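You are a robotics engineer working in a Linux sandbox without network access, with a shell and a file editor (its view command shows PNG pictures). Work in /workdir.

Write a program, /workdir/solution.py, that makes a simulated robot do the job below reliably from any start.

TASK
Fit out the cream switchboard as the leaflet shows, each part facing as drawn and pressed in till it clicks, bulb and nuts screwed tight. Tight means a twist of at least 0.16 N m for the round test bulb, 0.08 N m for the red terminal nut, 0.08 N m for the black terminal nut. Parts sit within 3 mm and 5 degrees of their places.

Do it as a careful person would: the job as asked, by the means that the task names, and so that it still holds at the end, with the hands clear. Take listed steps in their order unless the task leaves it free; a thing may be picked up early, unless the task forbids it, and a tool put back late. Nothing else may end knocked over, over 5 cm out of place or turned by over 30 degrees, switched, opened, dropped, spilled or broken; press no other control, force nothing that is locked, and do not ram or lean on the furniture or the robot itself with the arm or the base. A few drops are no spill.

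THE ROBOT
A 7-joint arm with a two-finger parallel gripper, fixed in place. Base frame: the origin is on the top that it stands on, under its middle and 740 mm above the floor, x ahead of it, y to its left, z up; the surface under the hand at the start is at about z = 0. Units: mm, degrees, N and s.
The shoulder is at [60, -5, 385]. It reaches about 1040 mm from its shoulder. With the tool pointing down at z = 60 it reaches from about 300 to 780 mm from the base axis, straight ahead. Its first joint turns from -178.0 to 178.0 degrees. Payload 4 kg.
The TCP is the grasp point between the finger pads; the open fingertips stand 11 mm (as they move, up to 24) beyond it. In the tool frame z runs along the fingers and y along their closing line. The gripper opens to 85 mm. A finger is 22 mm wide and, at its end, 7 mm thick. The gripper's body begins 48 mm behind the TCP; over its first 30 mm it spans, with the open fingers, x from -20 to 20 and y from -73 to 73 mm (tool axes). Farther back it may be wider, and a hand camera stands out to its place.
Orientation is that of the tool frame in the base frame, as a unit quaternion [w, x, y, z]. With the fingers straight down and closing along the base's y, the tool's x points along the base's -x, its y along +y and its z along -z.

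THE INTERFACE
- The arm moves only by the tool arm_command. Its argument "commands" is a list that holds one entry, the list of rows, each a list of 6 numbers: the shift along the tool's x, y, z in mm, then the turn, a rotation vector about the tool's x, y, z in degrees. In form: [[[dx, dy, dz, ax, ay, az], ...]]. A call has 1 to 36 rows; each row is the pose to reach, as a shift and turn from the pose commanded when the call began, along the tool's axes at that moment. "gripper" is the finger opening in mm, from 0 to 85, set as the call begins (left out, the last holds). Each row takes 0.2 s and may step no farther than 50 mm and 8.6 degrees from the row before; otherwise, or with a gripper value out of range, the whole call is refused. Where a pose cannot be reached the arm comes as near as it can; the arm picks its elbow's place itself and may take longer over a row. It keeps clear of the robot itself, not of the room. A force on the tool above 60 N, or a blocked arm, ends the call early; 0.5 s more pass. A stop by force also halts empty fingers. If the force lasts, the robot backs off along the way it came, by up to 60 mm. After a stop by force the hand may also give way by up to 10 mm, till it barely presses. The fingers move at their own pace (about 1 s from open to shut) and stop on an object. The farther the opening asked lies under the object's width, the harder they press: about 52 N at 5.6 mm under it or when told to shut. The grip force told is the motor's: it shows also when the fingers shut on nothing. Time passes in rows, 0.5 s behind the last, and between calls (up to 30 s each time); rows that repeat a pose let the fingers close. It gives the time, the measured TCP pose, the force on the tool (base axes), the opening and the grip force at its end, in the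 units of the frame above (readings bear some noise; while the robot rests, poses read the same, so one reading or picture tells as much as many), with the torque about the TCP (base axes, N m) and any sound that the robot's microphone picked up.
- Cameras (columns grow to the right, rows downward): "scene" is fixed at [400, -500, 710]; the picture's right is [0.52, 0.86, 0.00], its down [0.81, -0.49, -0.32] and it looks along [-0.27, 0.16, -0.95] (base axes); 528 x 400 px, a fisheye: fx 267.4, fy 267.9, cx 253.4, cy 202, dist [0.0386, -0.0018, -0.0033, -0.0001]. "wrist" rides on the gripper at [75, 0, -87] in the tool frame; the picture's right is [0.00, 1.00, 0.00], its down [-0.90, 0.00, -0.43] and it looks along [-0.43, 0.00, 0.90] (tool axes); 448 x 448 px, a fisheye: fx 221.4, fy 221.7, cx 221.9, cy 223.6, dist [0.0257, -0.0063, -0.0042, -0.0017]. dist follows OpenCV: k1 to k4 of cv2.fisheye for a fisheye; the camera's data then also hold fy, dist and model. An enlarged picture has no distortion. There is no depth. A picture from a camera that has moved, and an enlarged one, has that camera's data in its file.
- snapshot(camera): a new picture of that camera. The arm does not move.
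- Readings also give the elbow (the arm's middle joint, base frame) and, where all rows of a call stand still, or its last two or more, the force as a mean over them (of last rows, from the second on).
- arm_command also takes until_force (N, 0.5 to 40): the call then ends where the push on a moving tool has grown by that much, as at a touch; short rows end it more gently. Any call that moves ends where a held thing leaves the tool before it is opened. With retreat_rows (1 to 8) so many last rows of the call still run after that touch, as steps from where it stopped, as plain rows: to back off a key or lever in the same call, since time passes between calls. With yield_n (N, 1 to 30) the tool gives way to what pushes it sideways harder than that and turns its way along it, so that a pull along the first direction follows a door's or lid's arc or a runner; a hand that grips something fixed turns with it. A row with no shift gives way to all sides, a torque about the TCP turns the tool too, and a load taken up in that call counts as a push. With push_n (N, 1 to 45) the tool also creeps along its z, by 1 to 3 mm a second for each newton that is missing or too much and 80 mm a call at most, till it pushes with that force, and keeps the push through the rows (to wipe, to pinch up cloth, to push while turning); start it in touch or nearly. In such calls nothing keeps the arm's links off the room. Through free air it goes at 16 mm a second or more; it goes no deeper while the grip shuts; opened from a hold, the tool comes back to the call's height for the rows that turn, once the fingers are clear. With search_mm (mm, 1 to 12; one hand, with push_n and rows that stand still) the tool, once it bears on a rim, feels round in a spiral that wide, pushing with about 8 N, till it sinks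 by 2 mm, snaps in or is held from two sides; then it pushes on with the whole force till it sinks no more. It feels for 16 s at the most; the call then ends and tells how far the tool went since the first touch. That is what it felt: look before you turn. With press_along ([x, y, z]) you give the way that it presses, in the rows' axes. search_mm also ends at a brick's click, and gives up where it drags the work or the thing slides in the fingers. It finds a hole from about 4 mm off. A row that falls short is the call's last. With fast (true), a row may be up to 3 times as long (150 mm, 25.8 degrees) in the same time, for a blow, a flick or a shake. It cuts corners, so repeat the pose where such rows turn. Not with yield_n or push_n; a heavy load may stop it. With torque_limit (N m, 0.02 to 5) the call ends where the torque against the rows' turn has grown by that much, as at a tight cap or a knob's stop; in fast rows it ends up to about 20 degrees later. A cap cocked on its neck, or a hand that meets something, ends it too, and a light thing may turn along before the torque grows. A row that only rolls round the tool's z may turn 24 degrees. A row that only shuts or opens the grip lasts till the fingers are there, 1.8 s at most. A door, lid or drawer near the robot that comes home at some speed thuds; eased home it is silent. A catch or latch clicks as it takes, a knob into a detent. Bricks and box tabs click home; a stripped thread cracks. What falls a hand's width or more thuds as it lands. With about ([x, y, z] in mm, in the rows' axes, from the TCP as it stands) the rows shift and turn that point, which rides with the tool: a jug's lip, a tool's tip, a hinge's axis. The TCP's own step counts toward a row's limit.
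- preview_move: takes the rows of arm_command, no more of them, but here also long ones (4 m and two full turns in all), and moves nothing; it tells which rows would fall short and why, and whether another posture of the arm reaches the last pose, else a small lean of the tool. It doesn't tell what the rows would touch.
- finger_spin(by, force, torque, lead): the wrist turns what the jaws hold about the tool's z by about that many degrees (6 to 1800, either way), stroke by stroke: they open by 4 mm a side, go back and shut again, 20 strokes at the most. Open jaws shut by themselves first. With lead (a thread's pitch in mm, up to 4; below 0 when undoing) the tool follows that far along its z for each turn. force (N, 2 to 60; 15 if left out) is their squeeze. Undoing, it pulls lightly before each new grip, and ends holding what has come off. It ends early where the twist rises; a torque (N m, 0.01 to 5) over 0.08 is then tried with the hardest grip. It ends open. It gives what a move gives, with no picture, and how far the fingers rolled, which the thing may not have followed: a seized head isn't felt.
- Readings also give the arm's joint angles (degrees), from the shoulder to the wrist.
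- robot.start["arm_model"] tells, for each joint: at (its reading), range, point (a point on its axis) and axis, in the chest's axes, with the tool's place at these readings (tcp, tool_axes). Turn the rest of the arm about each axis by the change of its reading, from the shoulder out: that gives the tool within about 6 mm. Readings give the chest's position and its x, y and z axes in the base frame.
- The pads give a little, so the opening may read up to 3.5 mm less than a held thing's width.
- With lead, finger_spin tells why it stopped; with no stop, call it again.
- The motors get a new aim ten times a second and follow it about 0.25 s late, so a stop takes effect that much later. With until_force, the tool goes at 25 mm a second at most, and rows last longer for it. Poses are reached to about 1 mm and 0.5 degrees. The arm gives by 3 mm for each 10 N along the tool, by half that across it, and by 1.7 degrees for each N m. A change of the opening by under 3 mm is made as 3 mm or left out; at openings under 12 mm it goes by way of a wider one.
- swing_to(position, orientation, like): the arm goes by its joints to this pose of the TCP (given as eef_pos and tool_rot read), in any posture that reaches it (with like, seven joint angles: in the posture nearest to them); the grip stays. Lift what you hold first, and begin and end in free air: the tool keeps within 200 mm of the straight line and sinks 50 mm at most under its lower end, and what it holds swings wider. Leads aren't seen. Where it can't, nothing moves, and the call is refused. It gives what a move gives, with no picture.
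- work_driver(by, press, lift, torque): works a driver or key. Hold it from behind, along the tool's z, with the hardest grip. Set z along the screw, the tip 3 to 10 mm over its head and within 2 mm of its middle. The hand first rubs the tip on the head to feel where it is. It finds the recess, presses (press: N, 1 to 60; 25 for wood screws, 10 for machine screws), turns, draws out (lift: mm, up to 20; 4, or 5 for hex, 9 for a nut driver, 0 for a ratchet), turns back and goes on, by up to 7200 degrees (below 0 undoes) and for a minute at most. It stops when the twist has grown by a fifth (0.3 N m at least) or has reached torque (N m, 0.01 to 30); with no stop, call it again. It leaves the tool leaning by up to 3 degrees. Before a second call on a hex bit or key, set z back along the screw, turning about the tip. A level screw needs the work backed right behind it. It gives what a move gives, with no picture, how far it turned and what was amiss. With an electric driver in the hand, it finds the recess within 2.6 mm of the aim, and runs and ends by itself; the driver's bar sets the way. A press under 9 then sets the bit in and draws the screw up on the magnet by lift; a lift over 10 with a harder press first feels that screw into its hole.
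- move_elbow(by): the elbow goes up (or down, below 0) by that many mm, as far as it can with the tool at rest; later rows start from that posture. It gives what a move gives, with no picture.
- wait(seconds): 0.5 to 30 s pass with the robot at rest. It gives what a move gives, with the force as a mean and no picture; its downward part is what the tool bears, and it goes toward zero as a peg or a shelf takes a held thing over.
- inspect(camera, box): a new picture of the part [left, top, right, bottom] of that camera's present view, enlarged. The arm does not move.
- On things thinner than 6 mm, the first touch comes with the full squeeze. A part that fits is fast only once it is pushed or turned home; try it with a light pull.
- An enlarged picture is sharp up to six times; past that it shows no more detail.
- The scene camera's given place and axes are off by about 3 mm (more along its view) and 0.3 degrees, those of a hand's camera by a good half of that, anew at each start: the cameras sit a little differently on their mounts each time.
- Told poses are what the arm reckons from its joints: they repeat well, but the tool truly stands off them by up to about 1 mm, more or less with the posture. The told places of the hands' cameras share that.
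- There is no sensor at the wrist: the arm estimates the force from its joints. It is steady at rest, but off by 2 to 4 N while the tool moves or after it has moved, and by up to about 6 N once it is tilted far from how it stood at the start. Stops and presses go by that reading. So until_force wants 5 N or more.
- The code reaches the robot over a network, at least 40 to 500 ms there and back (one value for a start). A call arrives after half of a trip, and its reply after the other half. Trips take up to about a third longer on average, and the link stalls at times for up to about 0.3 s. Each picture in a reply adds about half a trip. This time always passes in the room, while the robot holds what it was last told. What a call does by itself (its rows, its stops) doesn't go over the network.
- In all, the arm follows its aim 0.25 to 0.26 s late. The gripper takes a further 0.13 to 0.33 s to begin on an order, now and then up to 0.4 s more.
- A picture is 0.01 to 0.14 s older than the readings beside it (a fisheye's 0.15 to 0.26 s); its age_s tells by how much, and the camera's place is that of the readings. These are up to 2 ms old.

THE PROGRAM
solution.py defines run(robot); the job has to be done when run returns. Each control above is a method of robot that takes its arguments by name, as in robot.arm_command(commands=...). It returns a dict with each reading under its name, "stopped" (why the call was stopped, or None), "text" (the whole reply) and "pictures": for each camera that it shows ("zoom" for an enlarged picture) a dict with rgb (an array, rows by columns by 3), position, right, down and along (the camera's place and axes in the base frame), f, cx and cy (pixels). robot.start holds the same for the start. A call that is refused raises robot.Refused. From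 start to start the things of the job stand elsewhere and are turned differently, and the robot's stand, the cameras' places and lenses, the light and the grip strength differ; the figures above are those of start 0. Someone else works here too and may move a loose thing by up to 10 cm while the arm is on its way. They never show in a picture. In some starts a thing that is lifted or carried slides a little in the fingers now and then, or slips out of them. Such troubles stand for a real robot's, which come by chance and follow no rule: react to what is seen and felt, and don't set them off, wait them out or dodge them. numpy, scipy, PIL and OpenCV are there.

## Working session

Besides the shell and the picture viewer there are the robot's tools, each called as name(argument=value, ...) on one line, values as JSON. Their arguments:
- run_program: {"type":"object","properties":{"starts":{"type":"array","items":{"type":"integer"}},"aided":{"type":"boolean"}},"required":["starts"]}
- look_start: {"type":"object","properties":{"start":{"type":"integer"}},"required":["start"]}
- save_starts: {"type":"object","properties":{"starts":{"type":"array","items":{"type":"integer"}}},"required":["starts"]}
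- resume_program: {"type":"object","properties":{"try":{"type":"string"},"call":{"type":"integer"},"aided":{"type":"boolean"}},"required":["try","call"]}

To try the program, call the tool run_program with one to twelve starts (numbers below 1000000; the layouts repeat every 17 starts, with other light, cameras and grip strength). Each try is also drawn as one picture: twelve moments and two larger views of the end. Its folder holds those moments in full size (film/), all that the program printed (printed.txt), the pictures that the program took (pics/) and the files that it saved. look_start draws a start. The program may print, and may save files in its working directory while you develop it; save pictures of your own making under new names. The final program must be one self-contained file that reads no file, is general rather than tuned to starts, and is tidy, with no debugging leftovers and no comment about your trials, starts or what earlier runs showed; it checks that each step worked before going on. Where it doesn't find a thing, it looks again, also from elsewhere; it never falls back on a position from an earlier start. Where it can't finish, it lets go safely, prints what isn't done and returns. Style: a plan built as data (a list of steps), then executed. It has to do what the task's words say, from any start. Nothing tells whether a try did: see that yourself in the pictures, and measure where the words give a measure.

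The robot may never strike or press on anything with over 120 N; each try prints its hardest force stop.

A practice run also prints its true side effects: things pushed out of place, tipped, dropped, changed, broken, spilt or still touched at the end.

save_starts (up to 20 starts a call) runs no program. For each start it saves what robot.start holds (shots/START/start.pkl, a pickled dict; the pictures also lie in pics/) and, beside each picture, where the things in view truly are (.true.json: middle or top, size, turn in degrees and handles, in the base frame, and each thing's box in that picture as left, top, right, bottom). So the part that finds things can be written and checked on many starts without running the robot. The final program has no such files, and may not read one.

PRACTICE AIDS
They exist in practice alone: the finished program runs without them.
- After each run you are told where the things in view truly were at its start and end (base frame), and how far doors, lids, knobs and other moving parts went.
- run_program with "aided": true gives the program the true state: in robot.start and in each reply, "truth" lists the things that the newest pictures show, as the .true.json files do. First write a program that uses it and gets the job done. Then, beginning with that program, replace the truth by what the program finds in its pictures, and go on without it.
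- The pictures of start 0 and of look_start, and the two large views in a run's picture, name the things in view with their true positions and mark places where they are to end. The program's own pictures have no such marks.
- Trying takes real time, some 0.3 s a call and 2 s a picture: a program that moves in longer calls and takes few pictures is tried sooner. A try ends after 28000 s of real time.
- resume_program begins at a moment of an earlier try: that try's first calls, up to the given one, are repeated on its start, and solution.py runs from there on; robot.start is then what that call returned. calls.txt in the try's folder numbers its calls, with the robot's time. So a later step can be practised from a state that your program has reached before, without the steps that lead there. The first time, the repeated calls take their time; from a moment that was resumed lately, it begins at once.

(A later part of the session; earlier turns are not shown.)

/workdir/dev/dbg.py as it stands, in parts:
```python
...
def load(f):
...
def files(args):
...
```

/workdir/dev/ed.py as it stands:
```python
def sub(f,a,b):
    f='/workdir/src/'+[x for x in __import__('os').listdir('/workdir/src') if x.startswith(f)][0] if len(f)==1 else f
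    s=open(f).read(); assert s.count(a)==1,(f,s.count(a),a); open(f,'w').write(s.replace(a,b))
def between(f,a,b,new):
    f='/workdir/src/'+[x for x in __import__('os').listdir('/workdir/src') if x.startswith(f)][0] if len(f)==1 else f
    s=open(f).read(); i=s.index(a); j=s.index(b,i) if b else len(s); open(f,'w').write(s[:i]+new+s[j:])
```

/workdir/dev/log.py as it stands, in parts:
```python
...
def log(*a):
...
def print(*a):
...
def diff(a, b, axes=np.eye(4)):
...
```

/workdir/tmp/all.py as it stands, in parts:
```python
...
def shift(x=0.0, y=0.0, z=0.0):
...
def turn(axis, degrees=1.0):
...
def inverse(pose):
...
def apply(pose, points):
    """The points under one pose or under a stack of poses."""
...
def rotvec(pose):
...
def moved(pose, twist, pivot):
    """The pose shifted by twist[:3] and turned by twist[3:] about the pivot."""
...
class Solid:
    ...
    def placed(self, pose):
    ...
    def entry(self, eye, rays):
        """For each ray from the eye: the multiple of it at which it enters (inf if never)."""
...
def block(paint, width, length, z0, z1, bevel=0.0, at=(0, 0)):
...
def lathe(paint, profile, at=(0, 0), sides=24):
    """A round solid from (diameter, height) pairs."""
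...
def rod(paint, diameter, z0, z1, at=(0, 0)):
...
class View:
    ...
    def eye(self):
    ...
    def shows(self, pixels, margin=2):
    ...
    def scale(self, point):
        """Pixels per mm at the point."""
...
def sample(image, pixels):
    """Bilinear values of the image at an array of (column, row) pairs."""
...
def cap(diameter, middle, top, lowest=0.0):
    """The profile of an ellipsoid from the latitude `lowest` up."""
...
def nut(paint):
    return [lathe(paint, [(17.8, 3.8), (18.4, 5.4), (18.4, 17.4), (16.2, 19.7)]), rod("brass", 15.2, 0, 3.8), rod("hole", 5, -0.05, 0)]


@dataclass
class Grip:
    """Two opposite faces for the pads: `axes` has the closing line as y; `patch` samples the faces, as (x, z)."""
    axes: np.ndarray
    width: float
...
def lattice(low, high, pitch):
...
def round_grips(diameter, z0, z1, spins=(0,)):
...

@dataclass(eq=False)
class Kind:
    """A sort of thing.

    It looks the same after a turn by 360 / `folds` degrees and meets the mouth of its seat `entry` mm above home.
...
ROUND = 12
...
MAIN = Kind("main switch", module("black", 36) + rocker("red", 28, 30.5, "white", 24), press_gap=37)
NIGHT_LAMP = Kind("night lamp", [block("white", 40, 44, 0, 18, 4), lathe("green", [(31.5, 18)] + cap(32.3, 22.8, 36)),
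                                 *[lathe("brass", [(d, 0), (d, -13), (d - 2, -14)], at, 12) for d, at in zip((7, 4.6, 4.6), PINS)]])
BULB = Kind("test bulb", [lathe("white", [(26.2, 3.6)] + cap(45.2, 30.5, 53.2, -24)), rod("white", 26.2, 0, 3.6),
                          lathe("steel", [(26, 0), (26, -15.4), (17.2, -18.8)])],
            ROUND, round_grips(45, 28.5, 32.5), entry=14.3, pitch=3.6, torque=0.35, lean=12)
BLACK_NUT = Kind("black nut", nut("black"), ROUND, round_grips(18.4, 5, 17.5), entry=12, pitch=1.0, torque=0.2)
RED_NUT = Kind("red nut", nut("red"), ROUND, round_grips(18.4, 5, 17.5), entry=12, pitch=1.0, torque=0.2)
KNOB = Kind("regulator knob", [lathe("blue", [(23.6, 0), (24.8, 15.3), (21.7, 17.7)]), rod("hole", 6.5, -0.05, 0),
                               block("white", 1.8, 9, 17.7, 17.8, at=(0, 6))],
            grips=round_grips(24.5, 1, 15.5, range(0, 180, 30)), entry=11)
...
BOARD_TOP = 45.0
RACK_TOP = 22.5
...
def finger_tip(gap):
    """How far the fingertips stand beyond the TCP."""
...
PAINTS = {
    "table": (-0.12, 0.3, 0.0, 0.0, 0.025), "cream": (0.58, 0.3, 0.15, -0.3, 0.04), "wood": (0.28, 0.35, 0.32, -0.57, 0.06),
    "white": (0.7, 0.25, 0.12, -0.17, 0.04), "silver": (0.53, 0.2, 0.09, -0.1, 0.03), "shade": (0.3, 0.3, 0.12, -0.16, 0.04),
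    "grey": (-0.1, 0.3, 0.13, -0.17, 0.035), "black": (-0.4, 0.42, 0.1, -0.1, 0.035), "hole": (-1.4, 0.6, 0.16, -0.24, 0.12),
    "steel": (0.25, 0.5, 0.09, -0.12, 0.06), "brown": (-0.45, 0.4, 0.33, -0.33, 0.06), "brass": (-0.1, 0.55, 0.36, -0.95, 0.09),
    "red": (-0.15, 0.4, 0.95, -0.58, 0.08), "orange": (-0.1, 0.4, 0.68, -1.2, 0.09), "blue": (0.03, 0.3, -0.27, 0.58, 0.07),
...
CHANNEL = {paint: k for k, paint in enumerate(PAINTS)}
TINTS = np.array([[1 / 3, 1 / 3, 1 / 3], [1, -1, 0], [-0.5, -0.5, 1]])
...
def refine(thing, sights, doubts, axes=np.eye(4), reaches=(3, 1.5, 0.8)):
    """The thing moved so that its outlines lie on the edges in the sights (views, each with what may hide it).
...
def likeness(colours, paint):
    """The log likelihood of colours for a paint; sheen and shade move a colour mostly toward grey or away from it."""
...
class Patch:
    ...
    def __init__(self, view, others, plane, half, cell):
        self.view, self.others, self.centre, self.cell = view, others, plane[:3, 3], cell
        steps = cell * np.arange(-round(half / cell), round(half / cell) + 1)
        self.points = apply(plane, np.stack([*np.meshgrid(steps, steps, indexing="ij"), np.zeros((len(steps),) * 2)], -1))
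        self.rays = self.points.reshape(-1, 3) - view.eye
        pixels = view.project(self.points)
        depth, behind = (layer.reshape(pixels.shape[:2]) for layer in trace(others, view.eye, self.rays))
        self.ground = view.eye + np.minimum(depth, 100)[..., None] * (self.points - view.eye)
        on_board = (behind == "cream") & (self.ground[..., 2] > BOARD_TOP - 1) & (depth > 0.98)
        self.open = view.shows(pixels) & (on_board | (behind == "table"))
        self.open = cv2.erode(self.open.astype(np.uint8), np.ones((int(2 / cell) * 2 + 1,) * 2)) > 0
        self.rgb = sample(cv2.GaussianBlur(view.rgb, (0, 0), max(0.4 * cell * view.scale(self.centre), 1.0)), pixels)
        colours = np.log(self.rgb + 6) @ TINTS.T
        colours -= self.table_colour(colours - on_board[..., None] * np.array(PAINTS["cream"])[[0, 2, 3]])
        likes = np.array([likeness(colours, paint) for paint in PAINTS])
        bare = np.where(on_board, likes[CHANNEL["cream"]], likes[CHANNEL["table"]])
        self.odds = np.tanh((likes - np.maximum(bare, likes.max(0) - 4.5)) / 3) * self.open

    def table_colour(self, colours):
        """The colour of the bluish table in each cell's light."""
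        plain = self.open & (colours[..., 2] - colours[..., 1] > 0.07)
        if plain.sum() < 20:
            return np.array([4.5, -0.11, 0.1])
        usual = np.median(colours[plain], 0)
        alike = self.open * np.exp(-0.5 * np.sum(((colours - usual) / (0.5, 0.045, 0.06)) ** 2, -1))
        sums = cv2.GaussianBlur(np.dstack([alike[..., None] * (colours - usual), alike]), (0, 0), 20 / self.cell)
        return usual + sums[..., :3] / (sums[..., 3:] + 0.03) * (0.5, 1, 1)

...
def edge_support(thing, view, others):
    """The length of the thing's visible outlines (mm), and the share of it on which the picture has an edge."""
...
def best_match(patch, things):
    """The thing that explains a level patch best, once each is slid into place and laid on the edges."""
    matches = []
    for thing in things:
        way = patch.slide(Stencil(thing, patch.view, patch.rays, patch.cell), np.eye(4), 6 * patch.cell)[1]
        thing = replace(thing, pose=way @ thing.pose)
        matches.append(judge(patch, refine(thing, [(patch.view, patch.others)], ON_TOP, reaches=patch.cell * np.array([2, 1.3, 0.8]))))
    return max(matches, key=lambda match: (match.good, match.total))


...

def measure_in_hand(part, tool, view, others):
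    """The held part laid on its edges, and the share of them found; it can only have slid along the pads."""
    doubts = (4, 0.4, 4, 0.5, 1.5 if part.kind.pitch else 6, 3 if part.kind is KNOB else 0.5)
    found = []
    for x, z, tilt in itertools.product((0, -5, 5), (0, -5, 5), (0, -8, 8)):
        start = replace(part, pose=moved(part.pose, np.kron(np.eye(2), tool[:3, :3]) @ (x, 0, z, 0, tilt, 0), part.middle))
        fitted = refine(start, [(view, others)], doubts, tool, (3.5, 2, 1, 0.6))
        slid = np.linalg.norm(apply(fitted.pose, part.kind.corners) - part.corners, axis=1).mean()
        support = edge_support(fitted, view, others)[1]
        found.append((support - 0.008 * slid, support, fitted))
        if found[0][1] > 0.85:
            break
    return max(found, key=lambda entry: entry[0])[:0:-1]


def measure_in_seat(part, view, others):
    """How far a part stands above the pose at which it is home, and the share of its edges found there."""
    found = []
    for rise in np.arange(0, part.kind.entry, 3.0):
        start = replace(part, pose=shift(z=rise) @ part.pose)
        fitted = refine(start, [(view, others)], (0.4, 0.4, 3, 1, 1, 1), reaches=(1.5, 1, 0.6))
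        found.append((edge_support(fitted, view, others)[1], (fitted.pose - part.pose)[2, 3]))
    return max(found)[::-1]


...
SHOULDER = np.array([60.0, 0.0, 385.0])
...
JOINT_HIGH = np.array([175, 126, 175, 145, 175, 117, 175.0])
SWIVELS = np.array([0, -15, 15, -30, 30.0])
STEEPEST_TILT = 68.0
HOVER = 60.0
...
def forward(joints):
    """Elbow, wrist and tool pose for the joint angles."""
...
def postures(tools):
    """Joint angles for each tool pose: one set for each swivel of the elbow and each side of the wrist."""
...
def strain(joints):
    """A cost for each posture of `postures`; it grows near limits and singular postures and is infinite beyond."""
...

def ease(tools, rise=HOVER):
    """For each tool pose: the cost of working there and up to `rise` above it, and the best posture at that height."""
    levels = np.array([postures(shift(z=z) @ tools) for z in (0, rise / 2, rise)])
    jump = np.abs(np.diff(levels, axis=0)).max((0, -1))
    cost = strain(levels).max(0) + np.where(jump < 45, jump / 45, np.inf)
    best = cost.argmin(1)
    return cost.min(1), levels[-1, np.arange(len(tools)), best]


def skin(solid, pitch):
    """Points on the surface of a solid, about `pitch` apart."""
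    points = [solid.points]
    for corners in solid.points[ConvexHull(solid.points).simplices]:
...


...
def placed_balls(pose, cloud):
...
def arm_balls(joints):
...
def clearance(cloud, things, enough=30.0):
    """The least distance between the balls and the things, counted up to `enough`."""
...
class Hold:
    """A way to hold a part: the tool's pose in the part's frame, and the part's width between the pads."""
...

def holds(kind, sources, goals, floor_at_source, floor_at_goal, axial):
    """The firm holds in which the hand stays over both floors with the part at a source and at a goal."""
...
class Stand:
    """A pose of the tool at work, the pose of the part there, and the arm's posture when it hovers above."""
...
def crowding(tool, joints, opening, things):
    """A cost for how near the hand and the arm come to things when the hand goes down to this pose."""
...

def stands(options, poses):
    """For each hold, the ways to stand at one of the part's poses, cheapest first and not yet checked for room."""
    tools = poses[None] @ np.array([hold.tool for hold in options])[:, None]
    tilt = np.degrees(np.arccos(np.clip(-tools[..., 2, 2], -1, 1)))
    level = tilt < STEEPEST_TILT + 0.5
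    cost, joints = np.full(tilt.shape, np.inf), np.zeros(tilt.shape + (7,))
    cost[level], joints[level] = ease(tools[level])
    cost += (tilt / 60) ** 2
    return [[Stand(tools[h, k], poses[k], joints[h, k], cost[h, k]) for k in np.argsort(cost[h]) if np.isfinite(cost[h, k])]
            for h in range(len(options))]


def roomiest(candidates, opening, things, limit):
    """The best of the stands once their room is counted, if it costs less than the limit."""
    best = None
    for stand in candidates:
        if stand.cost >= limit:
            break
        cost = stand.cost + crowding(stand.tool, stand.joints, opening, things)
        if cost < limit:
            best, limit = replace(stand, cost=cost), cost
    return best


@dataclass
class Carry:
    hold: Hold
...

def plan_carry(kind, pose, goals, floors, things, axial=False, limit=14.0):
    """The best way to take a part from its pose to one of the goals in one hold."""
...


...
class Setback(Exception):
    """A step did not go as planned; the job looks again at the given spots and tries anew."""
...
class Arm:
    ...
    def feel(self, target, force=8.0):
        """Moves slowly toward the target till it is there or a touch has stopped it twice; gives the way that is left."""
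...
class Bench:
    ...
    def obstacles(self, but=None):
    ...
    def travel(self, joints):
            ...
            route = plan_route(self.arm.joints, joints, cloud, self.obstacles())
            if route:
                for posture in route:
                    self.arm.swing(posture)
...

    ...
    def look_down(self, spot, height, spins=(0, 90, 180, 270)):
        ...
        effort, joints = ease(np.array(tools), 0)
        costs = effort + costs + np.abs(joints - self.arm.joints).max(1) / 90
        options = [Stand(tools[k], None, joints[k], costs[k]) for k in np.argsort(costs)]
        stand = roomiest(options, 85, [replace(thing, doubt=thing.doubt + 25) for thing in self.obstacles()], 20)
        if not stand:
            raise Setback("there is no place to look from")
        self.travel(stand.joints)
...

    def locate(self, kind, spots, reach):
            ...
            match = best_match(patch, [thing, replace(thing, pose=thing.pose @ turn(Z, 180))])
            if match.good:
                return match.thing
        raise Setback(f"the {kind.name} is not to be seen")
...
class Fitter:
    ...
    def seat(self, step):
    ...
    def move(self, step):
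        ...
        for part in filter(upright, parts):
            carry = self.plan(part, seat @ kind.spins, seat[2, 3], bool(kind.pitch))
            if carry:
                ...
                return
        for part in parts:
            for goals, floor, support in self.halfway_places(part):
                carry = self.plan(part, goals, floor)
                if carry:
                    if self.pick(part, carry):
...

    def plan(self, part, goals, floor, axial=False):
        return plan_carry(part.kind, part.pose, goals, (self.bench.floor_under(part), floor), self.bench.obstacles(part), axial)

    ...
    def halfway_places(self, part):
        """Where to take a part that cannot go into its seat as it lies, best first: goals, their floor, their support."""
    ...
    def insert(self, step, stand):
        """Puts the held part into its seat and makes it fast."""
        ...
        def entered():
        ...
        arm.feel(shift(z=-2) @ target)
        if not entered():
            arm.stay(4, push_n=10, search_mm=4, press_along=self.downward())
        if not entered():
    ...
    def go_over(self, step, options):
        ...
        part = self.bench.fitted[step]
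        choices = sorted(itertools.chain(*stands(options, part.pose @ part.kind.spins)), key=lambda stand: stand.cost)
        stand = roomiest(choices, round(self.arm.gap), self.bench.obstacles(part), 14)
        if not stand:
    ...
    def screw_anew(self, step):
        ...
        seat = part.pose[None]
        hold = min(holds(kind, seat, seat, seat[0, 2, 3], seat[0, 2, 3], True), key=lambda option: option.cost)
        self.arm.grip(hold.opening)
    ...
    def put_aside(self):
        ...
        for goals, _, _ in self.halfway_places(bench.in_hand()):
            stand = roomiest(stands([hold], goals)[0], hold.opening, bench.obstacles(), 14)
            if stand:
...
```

```bash
cd /workdir/dev && export OMP_NUM_THREADS=1 OPENBLAS_NUM_THREADS=1 && python3 - <<'E'
from ed import *
between('b','    return [lathe(paint, [(17.8, 3.8)','\n\n@dataclass\nclass Grip','''    return [lathe(paint, [(18.3, 3.9), (18.3, 18.3)], sides=12).placed(turn(Z, 15)), rod(paint, 16.5, 18.3, 19.6),
            rod("brass", 14.8, 0, 3.9), rod("hole", 5, -0.05, 0)]
''')
sub('b','round_grips(18.4, 5, 17.5), entry=12, pitch=1.0, torque=0.2)\nRED_NUT = Kind("red nut", nut("red"), ROUND, round_grips(18.4, 5, 17.5)','round_grips(18, 5, 17.5), entry=12, pitch=1.0, torque=0.2)\nRED_NUT = Kind("red nut", nut("red"), ROUND, round_grips(18, 5, 17.5)')
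sub('b','''lathe("green", [(31.5, 18)] + cap(32.3, 22.8, 36)),
''','''lathe("green", [(31.5, 18)] + cap(32.3, 22.8, 36)),
                                 block("black", 18, 3.2, 18, 18.5, at=(0, -18.4)),
''')
between('b','WALLS = ','\n\n@dataclass(eq=False)\nclass Thing','''WALLS = [block("wall", 4000, 400, -100, 2000, at=(0, 660)), *[block("wall", 400, 4000, -100, 2000, at=(x, 0)) for x in (-940, 1000)]]
''')
between('c','        on_board = (behind == "cream")','    def table_colour','''        tops = {paint: (behind == paint) & (self.ground[..., 2] > height - 1) & (depth > 0.995)
                for paint, height in (("table", 0), ("cream", BOARD_TOP), ("wood", RACK_TOP))}
        self.open = view.shows(pixels) & np.any(list(tops.values()), 0)
        self.open = cv2.erode(self.open.astype(np.uint8), np.ones((int(2 / cell) * 2 + 1,) * 2)) > 0
        self.rgb = sample(cv2.GaussianBlur(view.rgb, (0, 0), max(0.4 * cell * view.scale(self.centre), 1.0)), pixels)
        colours = np.log(self.rgb + 6) @ TINTS.T
        own = sum(tops[paint][..., None] * np.array(PAINTS[paint])[[0, 2, 3]] for paint in ("cream", "wood"))
        colours -= self.table_colour(colours - own)
        likes = np.array([likeness(colours, paint) for paint in PAINTS])
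        bare = sum(top * likes[CHANNEL[paint]] for paint, top in tops.items())
        self.odds = np.tanh((likes - np.maximum(bare, likes.max(0) - 4.5)) / 3) * self.open

''')
between('c','def measure_in_hand','def measure_in_seat','''def measure_in_hand(part, tool, view, others):
    """The held part laid on its edges, and the share of them found.

    It can only have slid along the pads, and it is taken to have done so only if that explains the picture clearly better.
    """
    def fit(x, z, tilt, doubt):
        start = replace(part, pose=moved(part.pose, np.kron(np.eye(2), tool[:3, :3]) @ (x, 0, z, 0, tilt, 0), part.middle))
        doubts = (doubt, 0.4, doubt, 0.5, 2 * doubt, 3 if part.kind is KNOB else 0.5)
        fitted = refine(start, [(view, others)], doubts, tool, (3.5, 2, 1, 0.6) if doubt > 1 else (1.5, 1, 0.6))
        slid = np.linalg.norm(fitted.corners - part.corners, axis=1).mean()
        support = edge_support(fitted, view, others)[1]
        return support - 0.03 * min(slid, 3) - 0.003 * slid, support, fitted

    found = [fit(0, 0, 0, 0.3), fit(0, 0, 0, 4)]
    if max(entry[0] for entry in found) < 0.8:
        found += [fit(*slide, 4) for slide in itertools.product((0, -5, 5), (0, -5, 5), (0, -10, 10))]
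    return max(found, key=lambda entry: entry[0])[:0:-1]


''')
# planner
between('d','def ease(','def skin(','''def ease(tools, rise=HOVER):
    """For each tool pose and side of the wrist: the cost of working there and up to `rise` above, and the posture above."""
    levels = np.array([postures(shift(z=z) @ tools) for z in (0, rise / 2, rise)])
    jump = np.abs(np.diff(levels, axis=0)).max((0, -1))
    cost = (strain(levels).max(0) + np.where(jump < 45, jump / 45, np.inf)).reshape(len(tools), 2, len(SWIVELS))
    best = cost.argmin(2) + (0, len(SWIVELS))
    return cost.min(2), levels[-1, np.arange(len(tools))[:, None], best]


''')
between('d','def holds(','@dataclass\nclass Stand','''UPRIGHT_HOLDS = [(0, 0)]
SQUARE_HOLDS = [(lean, 0) for lean in range(0, 360, 6)]
SKEW_HOLDS = [(lean, skew) for lean in range(0, 360, 12) for skew in (-26, -18, -10, 10, 18, 26)]


def holds(kind, sources, goals, floors, slants):
    """The firm holds in which the hand stays over both floors with the part at a source and at a goal.

    Each slant is a lean about the closing line, and a skew of that line against the faces that it grips.
    """
    ends = [(np.unique(poses[:, 2].round(3), axis=0), floor) for poses, floor in zip((sources, goals), floors)]
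    found = []
    for grip, (lean, skew) in itertools.product(kind.grips, slants):
        patch = apply(inverse(turn(Y, 180 + lean)), np.insert(grip.patch, 1, 0, axis=1))[:, [0, 2]]
        middle = patch.mean(0)
        axes = grip.axes @ turn(Y, 180 + lean) @ moved(np.eye(4), np.array([0, 0, 0, skew, 0, 0]), middle[1] * Z)
        if any((rows[:, :3] @ axes[:3, 2]).min() > -np.cos(np.radians(STEEPEST_TILT)) for rows, _ in ends):
            continue
        short = grip.width / 2 * abs(np.sin(np.radians(skew)))
        aside = 0 if slants is UPRIGHT_HOLDS else 9
        tips = lattice((middle[0] - aside, patch[:, 1].min()), (middle[0] + aside, patch[:, 1].max() + 9), 1.0)
        inside = np.minimum(11 - np.abs(patch[:, 0] - tips[:, :1]), tips[:, 1:] - short - patch[:, 1])
        cover = np.clip(inside - 0.5, 0, 1.5) / 1.5
        area = np.maximum(cover.sum(1), 1e-6)
        off_centre = np.linalg.norm(cover @ patch / area[:, None] - middle, axis=1)
        cost = 1.2 * np.sqrt(min(len(patch), 170) / area) + off_centre / 6 + np.abs(tips[:, 0] - middle[0]) / 12
        cost += np.maximum(3 - inside.max(1), 0)
        for rows, floor in ends:
            steepest = rows[(rows[:, :3] @ axes[:3, 2]).argmin()] @ axes
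            room = (tips @ steepest[[0, 2]] + steepest[3] - floor
                    - 11 * abs(steepest[0]) - (grip.width / 2 + 12) * abs(steepest[1]))
            cost += np.where(room > 1.2, 0.4 * np.maximum(3 - room, 0), np.inf)
        deepest = tips[cost.argmin(), 1]
        for limit in (np.inf, deepest - 2.5):
            limited = np.where(tips[:, 1] < limit, cost, np.inf)
            k = limited.argmin()
            if limited[k] < 6:
                tool = axes @ shift(tips[k, 0], 0, tips[k, 1] - finger_tip(grip.width))
                found += [Hold(tool @ turn(Z, spin), grip.width + abs(skew) / 10, limited[k] + abs(skew) / 10) for spin in (0, 180)]
    return found


''')
between('d','def stands(','@dataclass\nclass Carry','''def stands(options, poses):
    """For each hold, the ways to stand at one of the part's poses, not yet checked for room."""
    tools = poses[None] @ np.array([hold.tool for hold in options])[:, None]
    tilt = np.degrees(np.arccos(np.clip(-tools[..., 2, 2], -1, 1)))
    level = tilt < STEEPEST_TILT + 0.5
    cost, joints = np.full(tilt.shape + (2,), np.inf), np.zeros(tilt.shape + (2, 7))
    cost[level], joints[level] = ease(tools[level])
    cost += (tilt[..., None] / 60) ** 2
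    return [[Stand(tools[h, k], poses[k], joints[h, k, side], cost[h, k, side]) for k, side in np.argwhere(np.isfinite(cost[h]))]
            for h in range(len(options))]


def roomiest(candidates, near, opening, things, limit=14.0):
    """The best of the stands once their room and their way from a posture count, if it costs less than the limit."""
    best = None
    ways = [np.abs(stand.joints - near).max() / 150 for stand in candidates]
    for cost, stand in sorted(((stand.cost + way, stand) for stand, way in zip(candidates, ways)), key=lambda pair: pair[0]):
        if cost >= limit:
            break
        cost += crowding(stand.tool, stand.joints, opening, things)
        if cost < limit:
            best, limit = replace(stand, cost=cost), cost
    return best


''')
between('d','def plan_carry(',None,'''def plan_carry(kind, pose, goals, floors, things, slants, limit=15.0):
    """The best way to take a part from its pose to one of the goals in one hold."""
    sources = pose @ kind.spins
    options = holds(kind, sources, goals, floors, slants)
    if not options:
        return None
    trials = [(hold, picks, puts, min(pick.cost for pick in picks), min(put.cost for put in puts))
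              for hold, picks, puts in zip(options, stands(options, sources), stands(options, goals)) if picks and puts]
    best = None
    for hold, picks, puts, least_pick, least_put in sorted(trials, key=lambda trial: trial[0].cost + sum(trial[3:])):
        if hold.cost + least_pick + least_put >= limit - 0.5:
            break
        near = min(puts, key=lambda put: put.cost).joints if len(goals) <= ROUND else UPRIGHT_ARM
        pick = roomiest(picks, near, hold.opening, things, limit - hold.cost - least_put)
        put = pick and roomiest(puts, pick.joints, hold.opening, things, limit - hold.cost - pick.cost)
        if put:
            limit = hold.cost + pick.cost + put.cost
            best = Carry(hold, pick, put, limit)
    return best


def ways_out(joints):
    """Chains of postures that lead from this one into free air: straight up, then with the arm raised or upright."""
    tool = forward(joints)[2]
    chain = [joints]
    for rise in (50, 120, 200):
        options = postures((shift(z=rise) @ tool)[None])[0]
        jump = np.where(np.isfinite(strain(options)), np.abs(options - chain[-1]).max(1), np.inf)
        if jump.min() > 45:
            break
        chain.append(options[jump.argmin()])
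    bearing = np.clip(np.degrees(np.arctan2(*(tool[:3, 3] - SHOULDER)[1::-1])), -125, 85)
    raised = np.array([bearing, -10, 0, 90, *joints[4:]])
    upright = np.array([bearing, *UPRIGHT_ARM[1:6], joints[6]])
    chains = [chain[:k + 1] for k in range(len(chain))]
    return chains + [way + [way[-1] + share * (goal - way[-1])] for way in (chains[0], chains[-1])
                     for goal, share in ((raised, 0.25), (raised, 0.55), (raised, 1), (upright, 1))]


def plan_route(start, end, cloud, things):
    """Postures to swing through with a margin; near its two ends the route may be as close to things as it is there."""
    def room(joints, margin):
        tool = forward(joints)[2]
        return tool[:3, 3], clearance(np.concatenate([placed_balls(tool, cloud), arm_balls(joints)]), things, margin)

    ends = [room(joints, 30) for joints in (start, end)]

    @functools.lru_cache(None)
    def fits(joints, margin):
        place, there = room(np.array(joints), margin)
        return there >= min(margin, *(at_end - 1 + np.linalg.norm(place - spot) / 8 for spot, at_end in ends))

    @functools.lru_cache(None)
    def free(a, b, margin):
        path = np.linspace(a, b, int(np.abs(np.subtract(a, b)).max() / 3) + 3)[1:-1]
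        return all(fits(tuple(joints), margin) for offset in (2, 0, 3, 1) for joints in path[offset::4])

    routes = [list(map(tuple, out + back[::-1])) for out in ways_out(start) for back in ways_out(end)]
    routes.sort(key=lambda route: np.sum(np.abs(np.diff(route, axis=0)).max(1) + 15))
    for margin, route in itertools.product((24, 10), routes):
        if all(fits(joints, margin) for joints in route) and all(free(a, b, margin) for a, b in zip(route, route[1:])):
            return np.array(route[1:])
    return None
''')
sub('d','SWIVELS = ','UPRIGHT_ARM = np.array([0, 0, 0, 100, 0, 80, 0.0])\nSWIVELS = ')
sub('f','            if route:\n','            if route is not None:\n')
between('f','        costs = effort + costs','        if not stand:\n            raise Setback("there is no place to look','''        options = [Stand(tools[k], None, joints[k, side], effort[k, side] + costs[k]) for k, side in np.argwhere(np.isfinite(effort))]
        stand = roomiest(options, self.arm.joints, 85, [replace(thing, doubt=thing.doubt + 25) for thing in self.obstacles()], 20)
''')
sub('f','            if match.good:\n                return match.thing','            if min(match.shown, match.edges, match.paint) > 0.45:\n                return match.thing')
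sub('c','''key=lambda match: (match.good, match.total))''','''key=lambda match: match.total * (1 if match.good else 0.5))''')
sub('g','''            carry = self.plan(part, seat @ kind.spins, seat[2, 3], bool(kind.pitch))''','''            carry = self.plan(part, seat @ kind.spins, seat[2, 3], UPRIGHT_HOLDS if kind.pitch else SQUARE_HOLDS)''')
sub('g','''        for part in parts:
            for goals, floor, support in self.halfway_places(part):
                carry = self.plan(part, goals, floor)
''','''        for slants, part in itertools.product((SQUARE_HOLDS, SKEW_HOLDS), parts):
            for goals, floor, support in self.halfway_places(part):
                carry = self.plan(part, goals, floor, slants)
''')
sub('g','floor, axial=False):','floor, slants):'); sub('g','self.bench.obstacles(part), axial)','self.bench.obstacles(part), slants)')
sub('g','''        choices = sorted(itertools.chain(*stands(options, part.pose @ part.kind.spins)), key=lambda stand: stand.cost)
        stand = roomiest(choices, round(self.arm.gap), self.bench.obstacles(part), 14)''','''        choices = list(itertools.chain(*stands(options, part.pose @ part.kind.spins)))
        stand = roomiest(choices, self.arm.joints, round(self.arm.gap), self.bench.obstacles(part))''')
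sub('g','holds(kind, seat, seat, seat[0, 2, 3], seat[0, 2, 3], True)','holds(kind, seat, seat, [seat[0, 2, 3]] * 2, UPRIGHT_HOLDS)')
sub('g','roomiest(stands([hold], goals)[0], hold.opening, bench.obstacles(), 14)','roomiest(stands([hold], goals)[0], arm.joints, hold.opening, bench.obstacles())')
sub('g','''        if not entered():
            raise Setback("it does not enter its seat")''','''        if not entered() and arm.feel(shift(z=10) @ arm.pose, 5) < 4:
            raise Setback("it does not enter its seat")''')
E
cat > inh.py <<'E'
from dbg import *
np.set_printoptions(suppress=True)
rng=np.random.default_rng(0); bad=0; n=0
fs=files(sys.argv[1:])
for f in fs:
    d=load(f); p=d['things'][0]; tool=d['extra']; B=np.kron(np.eye(2),tool[:3,:3])
    def dd(a,b): return np.concatenate([(a.middle*0+apply(a.pose,a.kind.middle)-apply(b.pose,a.kind.middle))@tool[:3,:3],rotvec(a.pose@inverse(b.pose))@tool[:3,:3]])[[0,2,4]]
    r,s=measure_in_hand(p,tool,d['view'],d['others']); out='%-28s e%.2f %s'%(f.split('/')[-1][:-4],s,dd(r,p).round(1))
    for k in range(2):
        tw=np.array([rng.normal()*3,0,rng.normal()*3,0,rng.normal()*6,0]); q=replace(r,pose=moved(r.pose,B@tw,r.middle))
        r2,s2=measure_in_hand(q,tool,d['view'],d['others']); out+=' | %s -> %s e%.2f'%(tw[[0,2,4]].round(),dd(r2,r).round(1),s2)
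    print(out)
E
python3 inh.py 022/1:61,65,73,77,83,248,251,256,261,407 > ../tmp/o1 & python3 inh.py 022/1:hand_pilot,hand_fuse,hand_main,hand_regulator_k,1139 > ../tmp/o2; wait; cat ../tmp/o1 ../tmp/o2 | tr -s ' '
```

```text
061_hand_fan_regulator e0.93 [-0.5 -0.5 0.1] | [ 0. -0. 4.] -> [ 0.2 -0.4 0.1] e0.93 | [ 0. -2. 2.] -> [ 0.2 -0.4 0.1] e0.93
065_hand_black_socket e0.94 [-0.4 -0.2 0.3] | [ 4. 3. -4.] -> [-0.3 0.4 -0.2] e0.94 | [-4. -2. 0.] -> [-0.4 0.4 -0.2] e0.94
073_hand_bulb_holder e0.85 [0.1 0.5 3.2] | [-7. -1. -7.] -> [-1.1 0.8 -2.2] e0.78 | [-2. -2. -2.] -> [ 0. -0. 0.1] e0.84
077_hand_black_terminal e0.94 [-0.1 -1. 2.1] | [ 1. 3. -1.] -> [-0.1 0.1 -0. ] e0.94 | [ 4. -2. 2.] -> [ 0.2 -0.2 0.3] e0.94
083_hand_black_terminal e0.78 [0.1 0.1 0. ] | [ 3. 0. -4.] -> [ 0.6 -0.9 1.6] e0.80 | [-3. -1. 1.] -> [ 0.7 -1. 1.7] e0.80
248_hand_piano_switch e0.98 [-0. -0.1 -0.2] | [-3. -1. -1.] -> [ 0.6 -0.8 -0.1] e0.98 | [2. 1. 2.] -> [ 0.7 -0.2 7. ] e0.87
251_hand_piano_switch e0.80 [ 0.7 -1.1 0.1] | [-2. -0. 5.] -> [-0.1 0.2 -0. ] e0.96 | [ 4. -4. 9.] -> [-0.1 0.2 -0. ] e0.96
256_hand_piano_switch e0.89 [-0.3 -0.2 -0.2] | [4. 2. 2.] -> [ 0.1 -0.2 -0.2] e0.96 | [-1. 4. 12.] -> [ 0. -0.1 -0.1] e0.96
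261_hand_piano_switch e0.79 [-0.1 0.5 6.9] | [5. 4. 2.] -> [ 0. -0.6 -6.9] e0.75 | [-4. -0. 4.] -> [0. 0. 0.] e0.79
407_hand_black_nut e0.82 [-0.1 -0.1 0. ] | [-4. 1. 3.] -> [-1.3 1.5 0.8] e0.89 | [ 2. -4. -4.] -> [ 1.9 -2.9 -5.3] e0.89
344_hand_pilot_lamp e0.93 [-0.2 -0.2 0.3] | [ 0. -0. 4.] -> [ 0.1 -0.2 1.3] e0.94 | [ 0. -2. 2.] -> [ 0.1 -0.2 1.2] e0.94
345_hand_pilot_lamp e0.93 [-0.4 -0.3 0. ] | [ 4. 3. -4.] -> [-0.1 0.1 0.1] e0.93 | [-4. -2. 0.] -> [-0.1 0.1 0.3] e0.93
348_hand_fuse_base e0.82 [-0.6 -0.3 -0.2] | [-7. -1. -7.] -> [-0.4 0.4 -0.4] e0.84 | [-2. -2. -2.] -> [-0.3 0.3 -0.3] e0.84
349_hand_fuse_base e0.91 [ 0. -0. 0.] | [ 1. 3. -1.] -> [ 0.3 -0.4 0.2] e0.91 | [ 4. -2. 2.] -> [ 0.4 -0.5 0.2] e0.90
360_hand_fuse_carrier e0.87 [0.7 0.4 0. ] | [ 3. 0. -4.] -> [ 0.3 -0.3 0.2] e0.87 | [-3. -1. 1.] -> [ 0.4 -0.4 0.3] e0.86
361_hand_fuse_carrier e0.74 [-0.1 -0.2 0.4] | [-3. -1. -1.] -> [-1.2 2.4 1.3] e0.80 | [2. 1. 2.] -> [-1.2 2.4 1.3] e0.80
363_hand_fuse_carrier e0.97 [ 0.4 0.3 -0.1] | [-2. -0. 5.] -> [ 0.5 -0.6 0.4] e0.97 | [ 4. -4. 9.] -> [ 0.8 -0.9 0.7] e0.97
364_hand_fuse_carrier e0.98 [-0.3 -0.2 0.1] | [4. 2. 2.] -> [-0.1 0. -0. ] e0.98 | [-1. 4. 12.] -> [-0. 0. 0.] e0.98
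352_hand_main_switch e0.85 [-0.6 -0.7 1.1] | [5. 4. 2.] -> [ 0. -0. 0.2] e0.85 | [-4. -0. 4.] -> [ 0.1 -0.1 0.1] e0.85
353_hand_main_switch e0.86 [0.1 0.1 0.1] | [-4. 1. 3.] -> [-0. 0.1 0.1] e0.86 | [ 2. -4. -4.] -> [0. 0. 0.2] e0.86
356_hand_regulator_knob e0.94 [-0.3 -0.2 -0. ] | [-1. -4. 10.] -> [-0.4 0.4 0.5] e0.95 | [-1. 1. -2.] -> [-0.6 0.7 -0. ] e0.95
357_hand_regulator_knob e0.95 [-0.4 0.1 0.2] | [5. 4. 4.] -> [-0.1 0.1 0.6] e0.96 | [-7. 0. 4.] -> [-0.2 0.3 0.3] e0.96
1139_hand_test_bulb e0.93 [0.1 0.4 0. ] | [ 3. -2. 11.] -> [1.1 2. 9.4] e0.93 | [-4. -2. 6.] -> [-0.3 0.4 -0.3] e0.94
```

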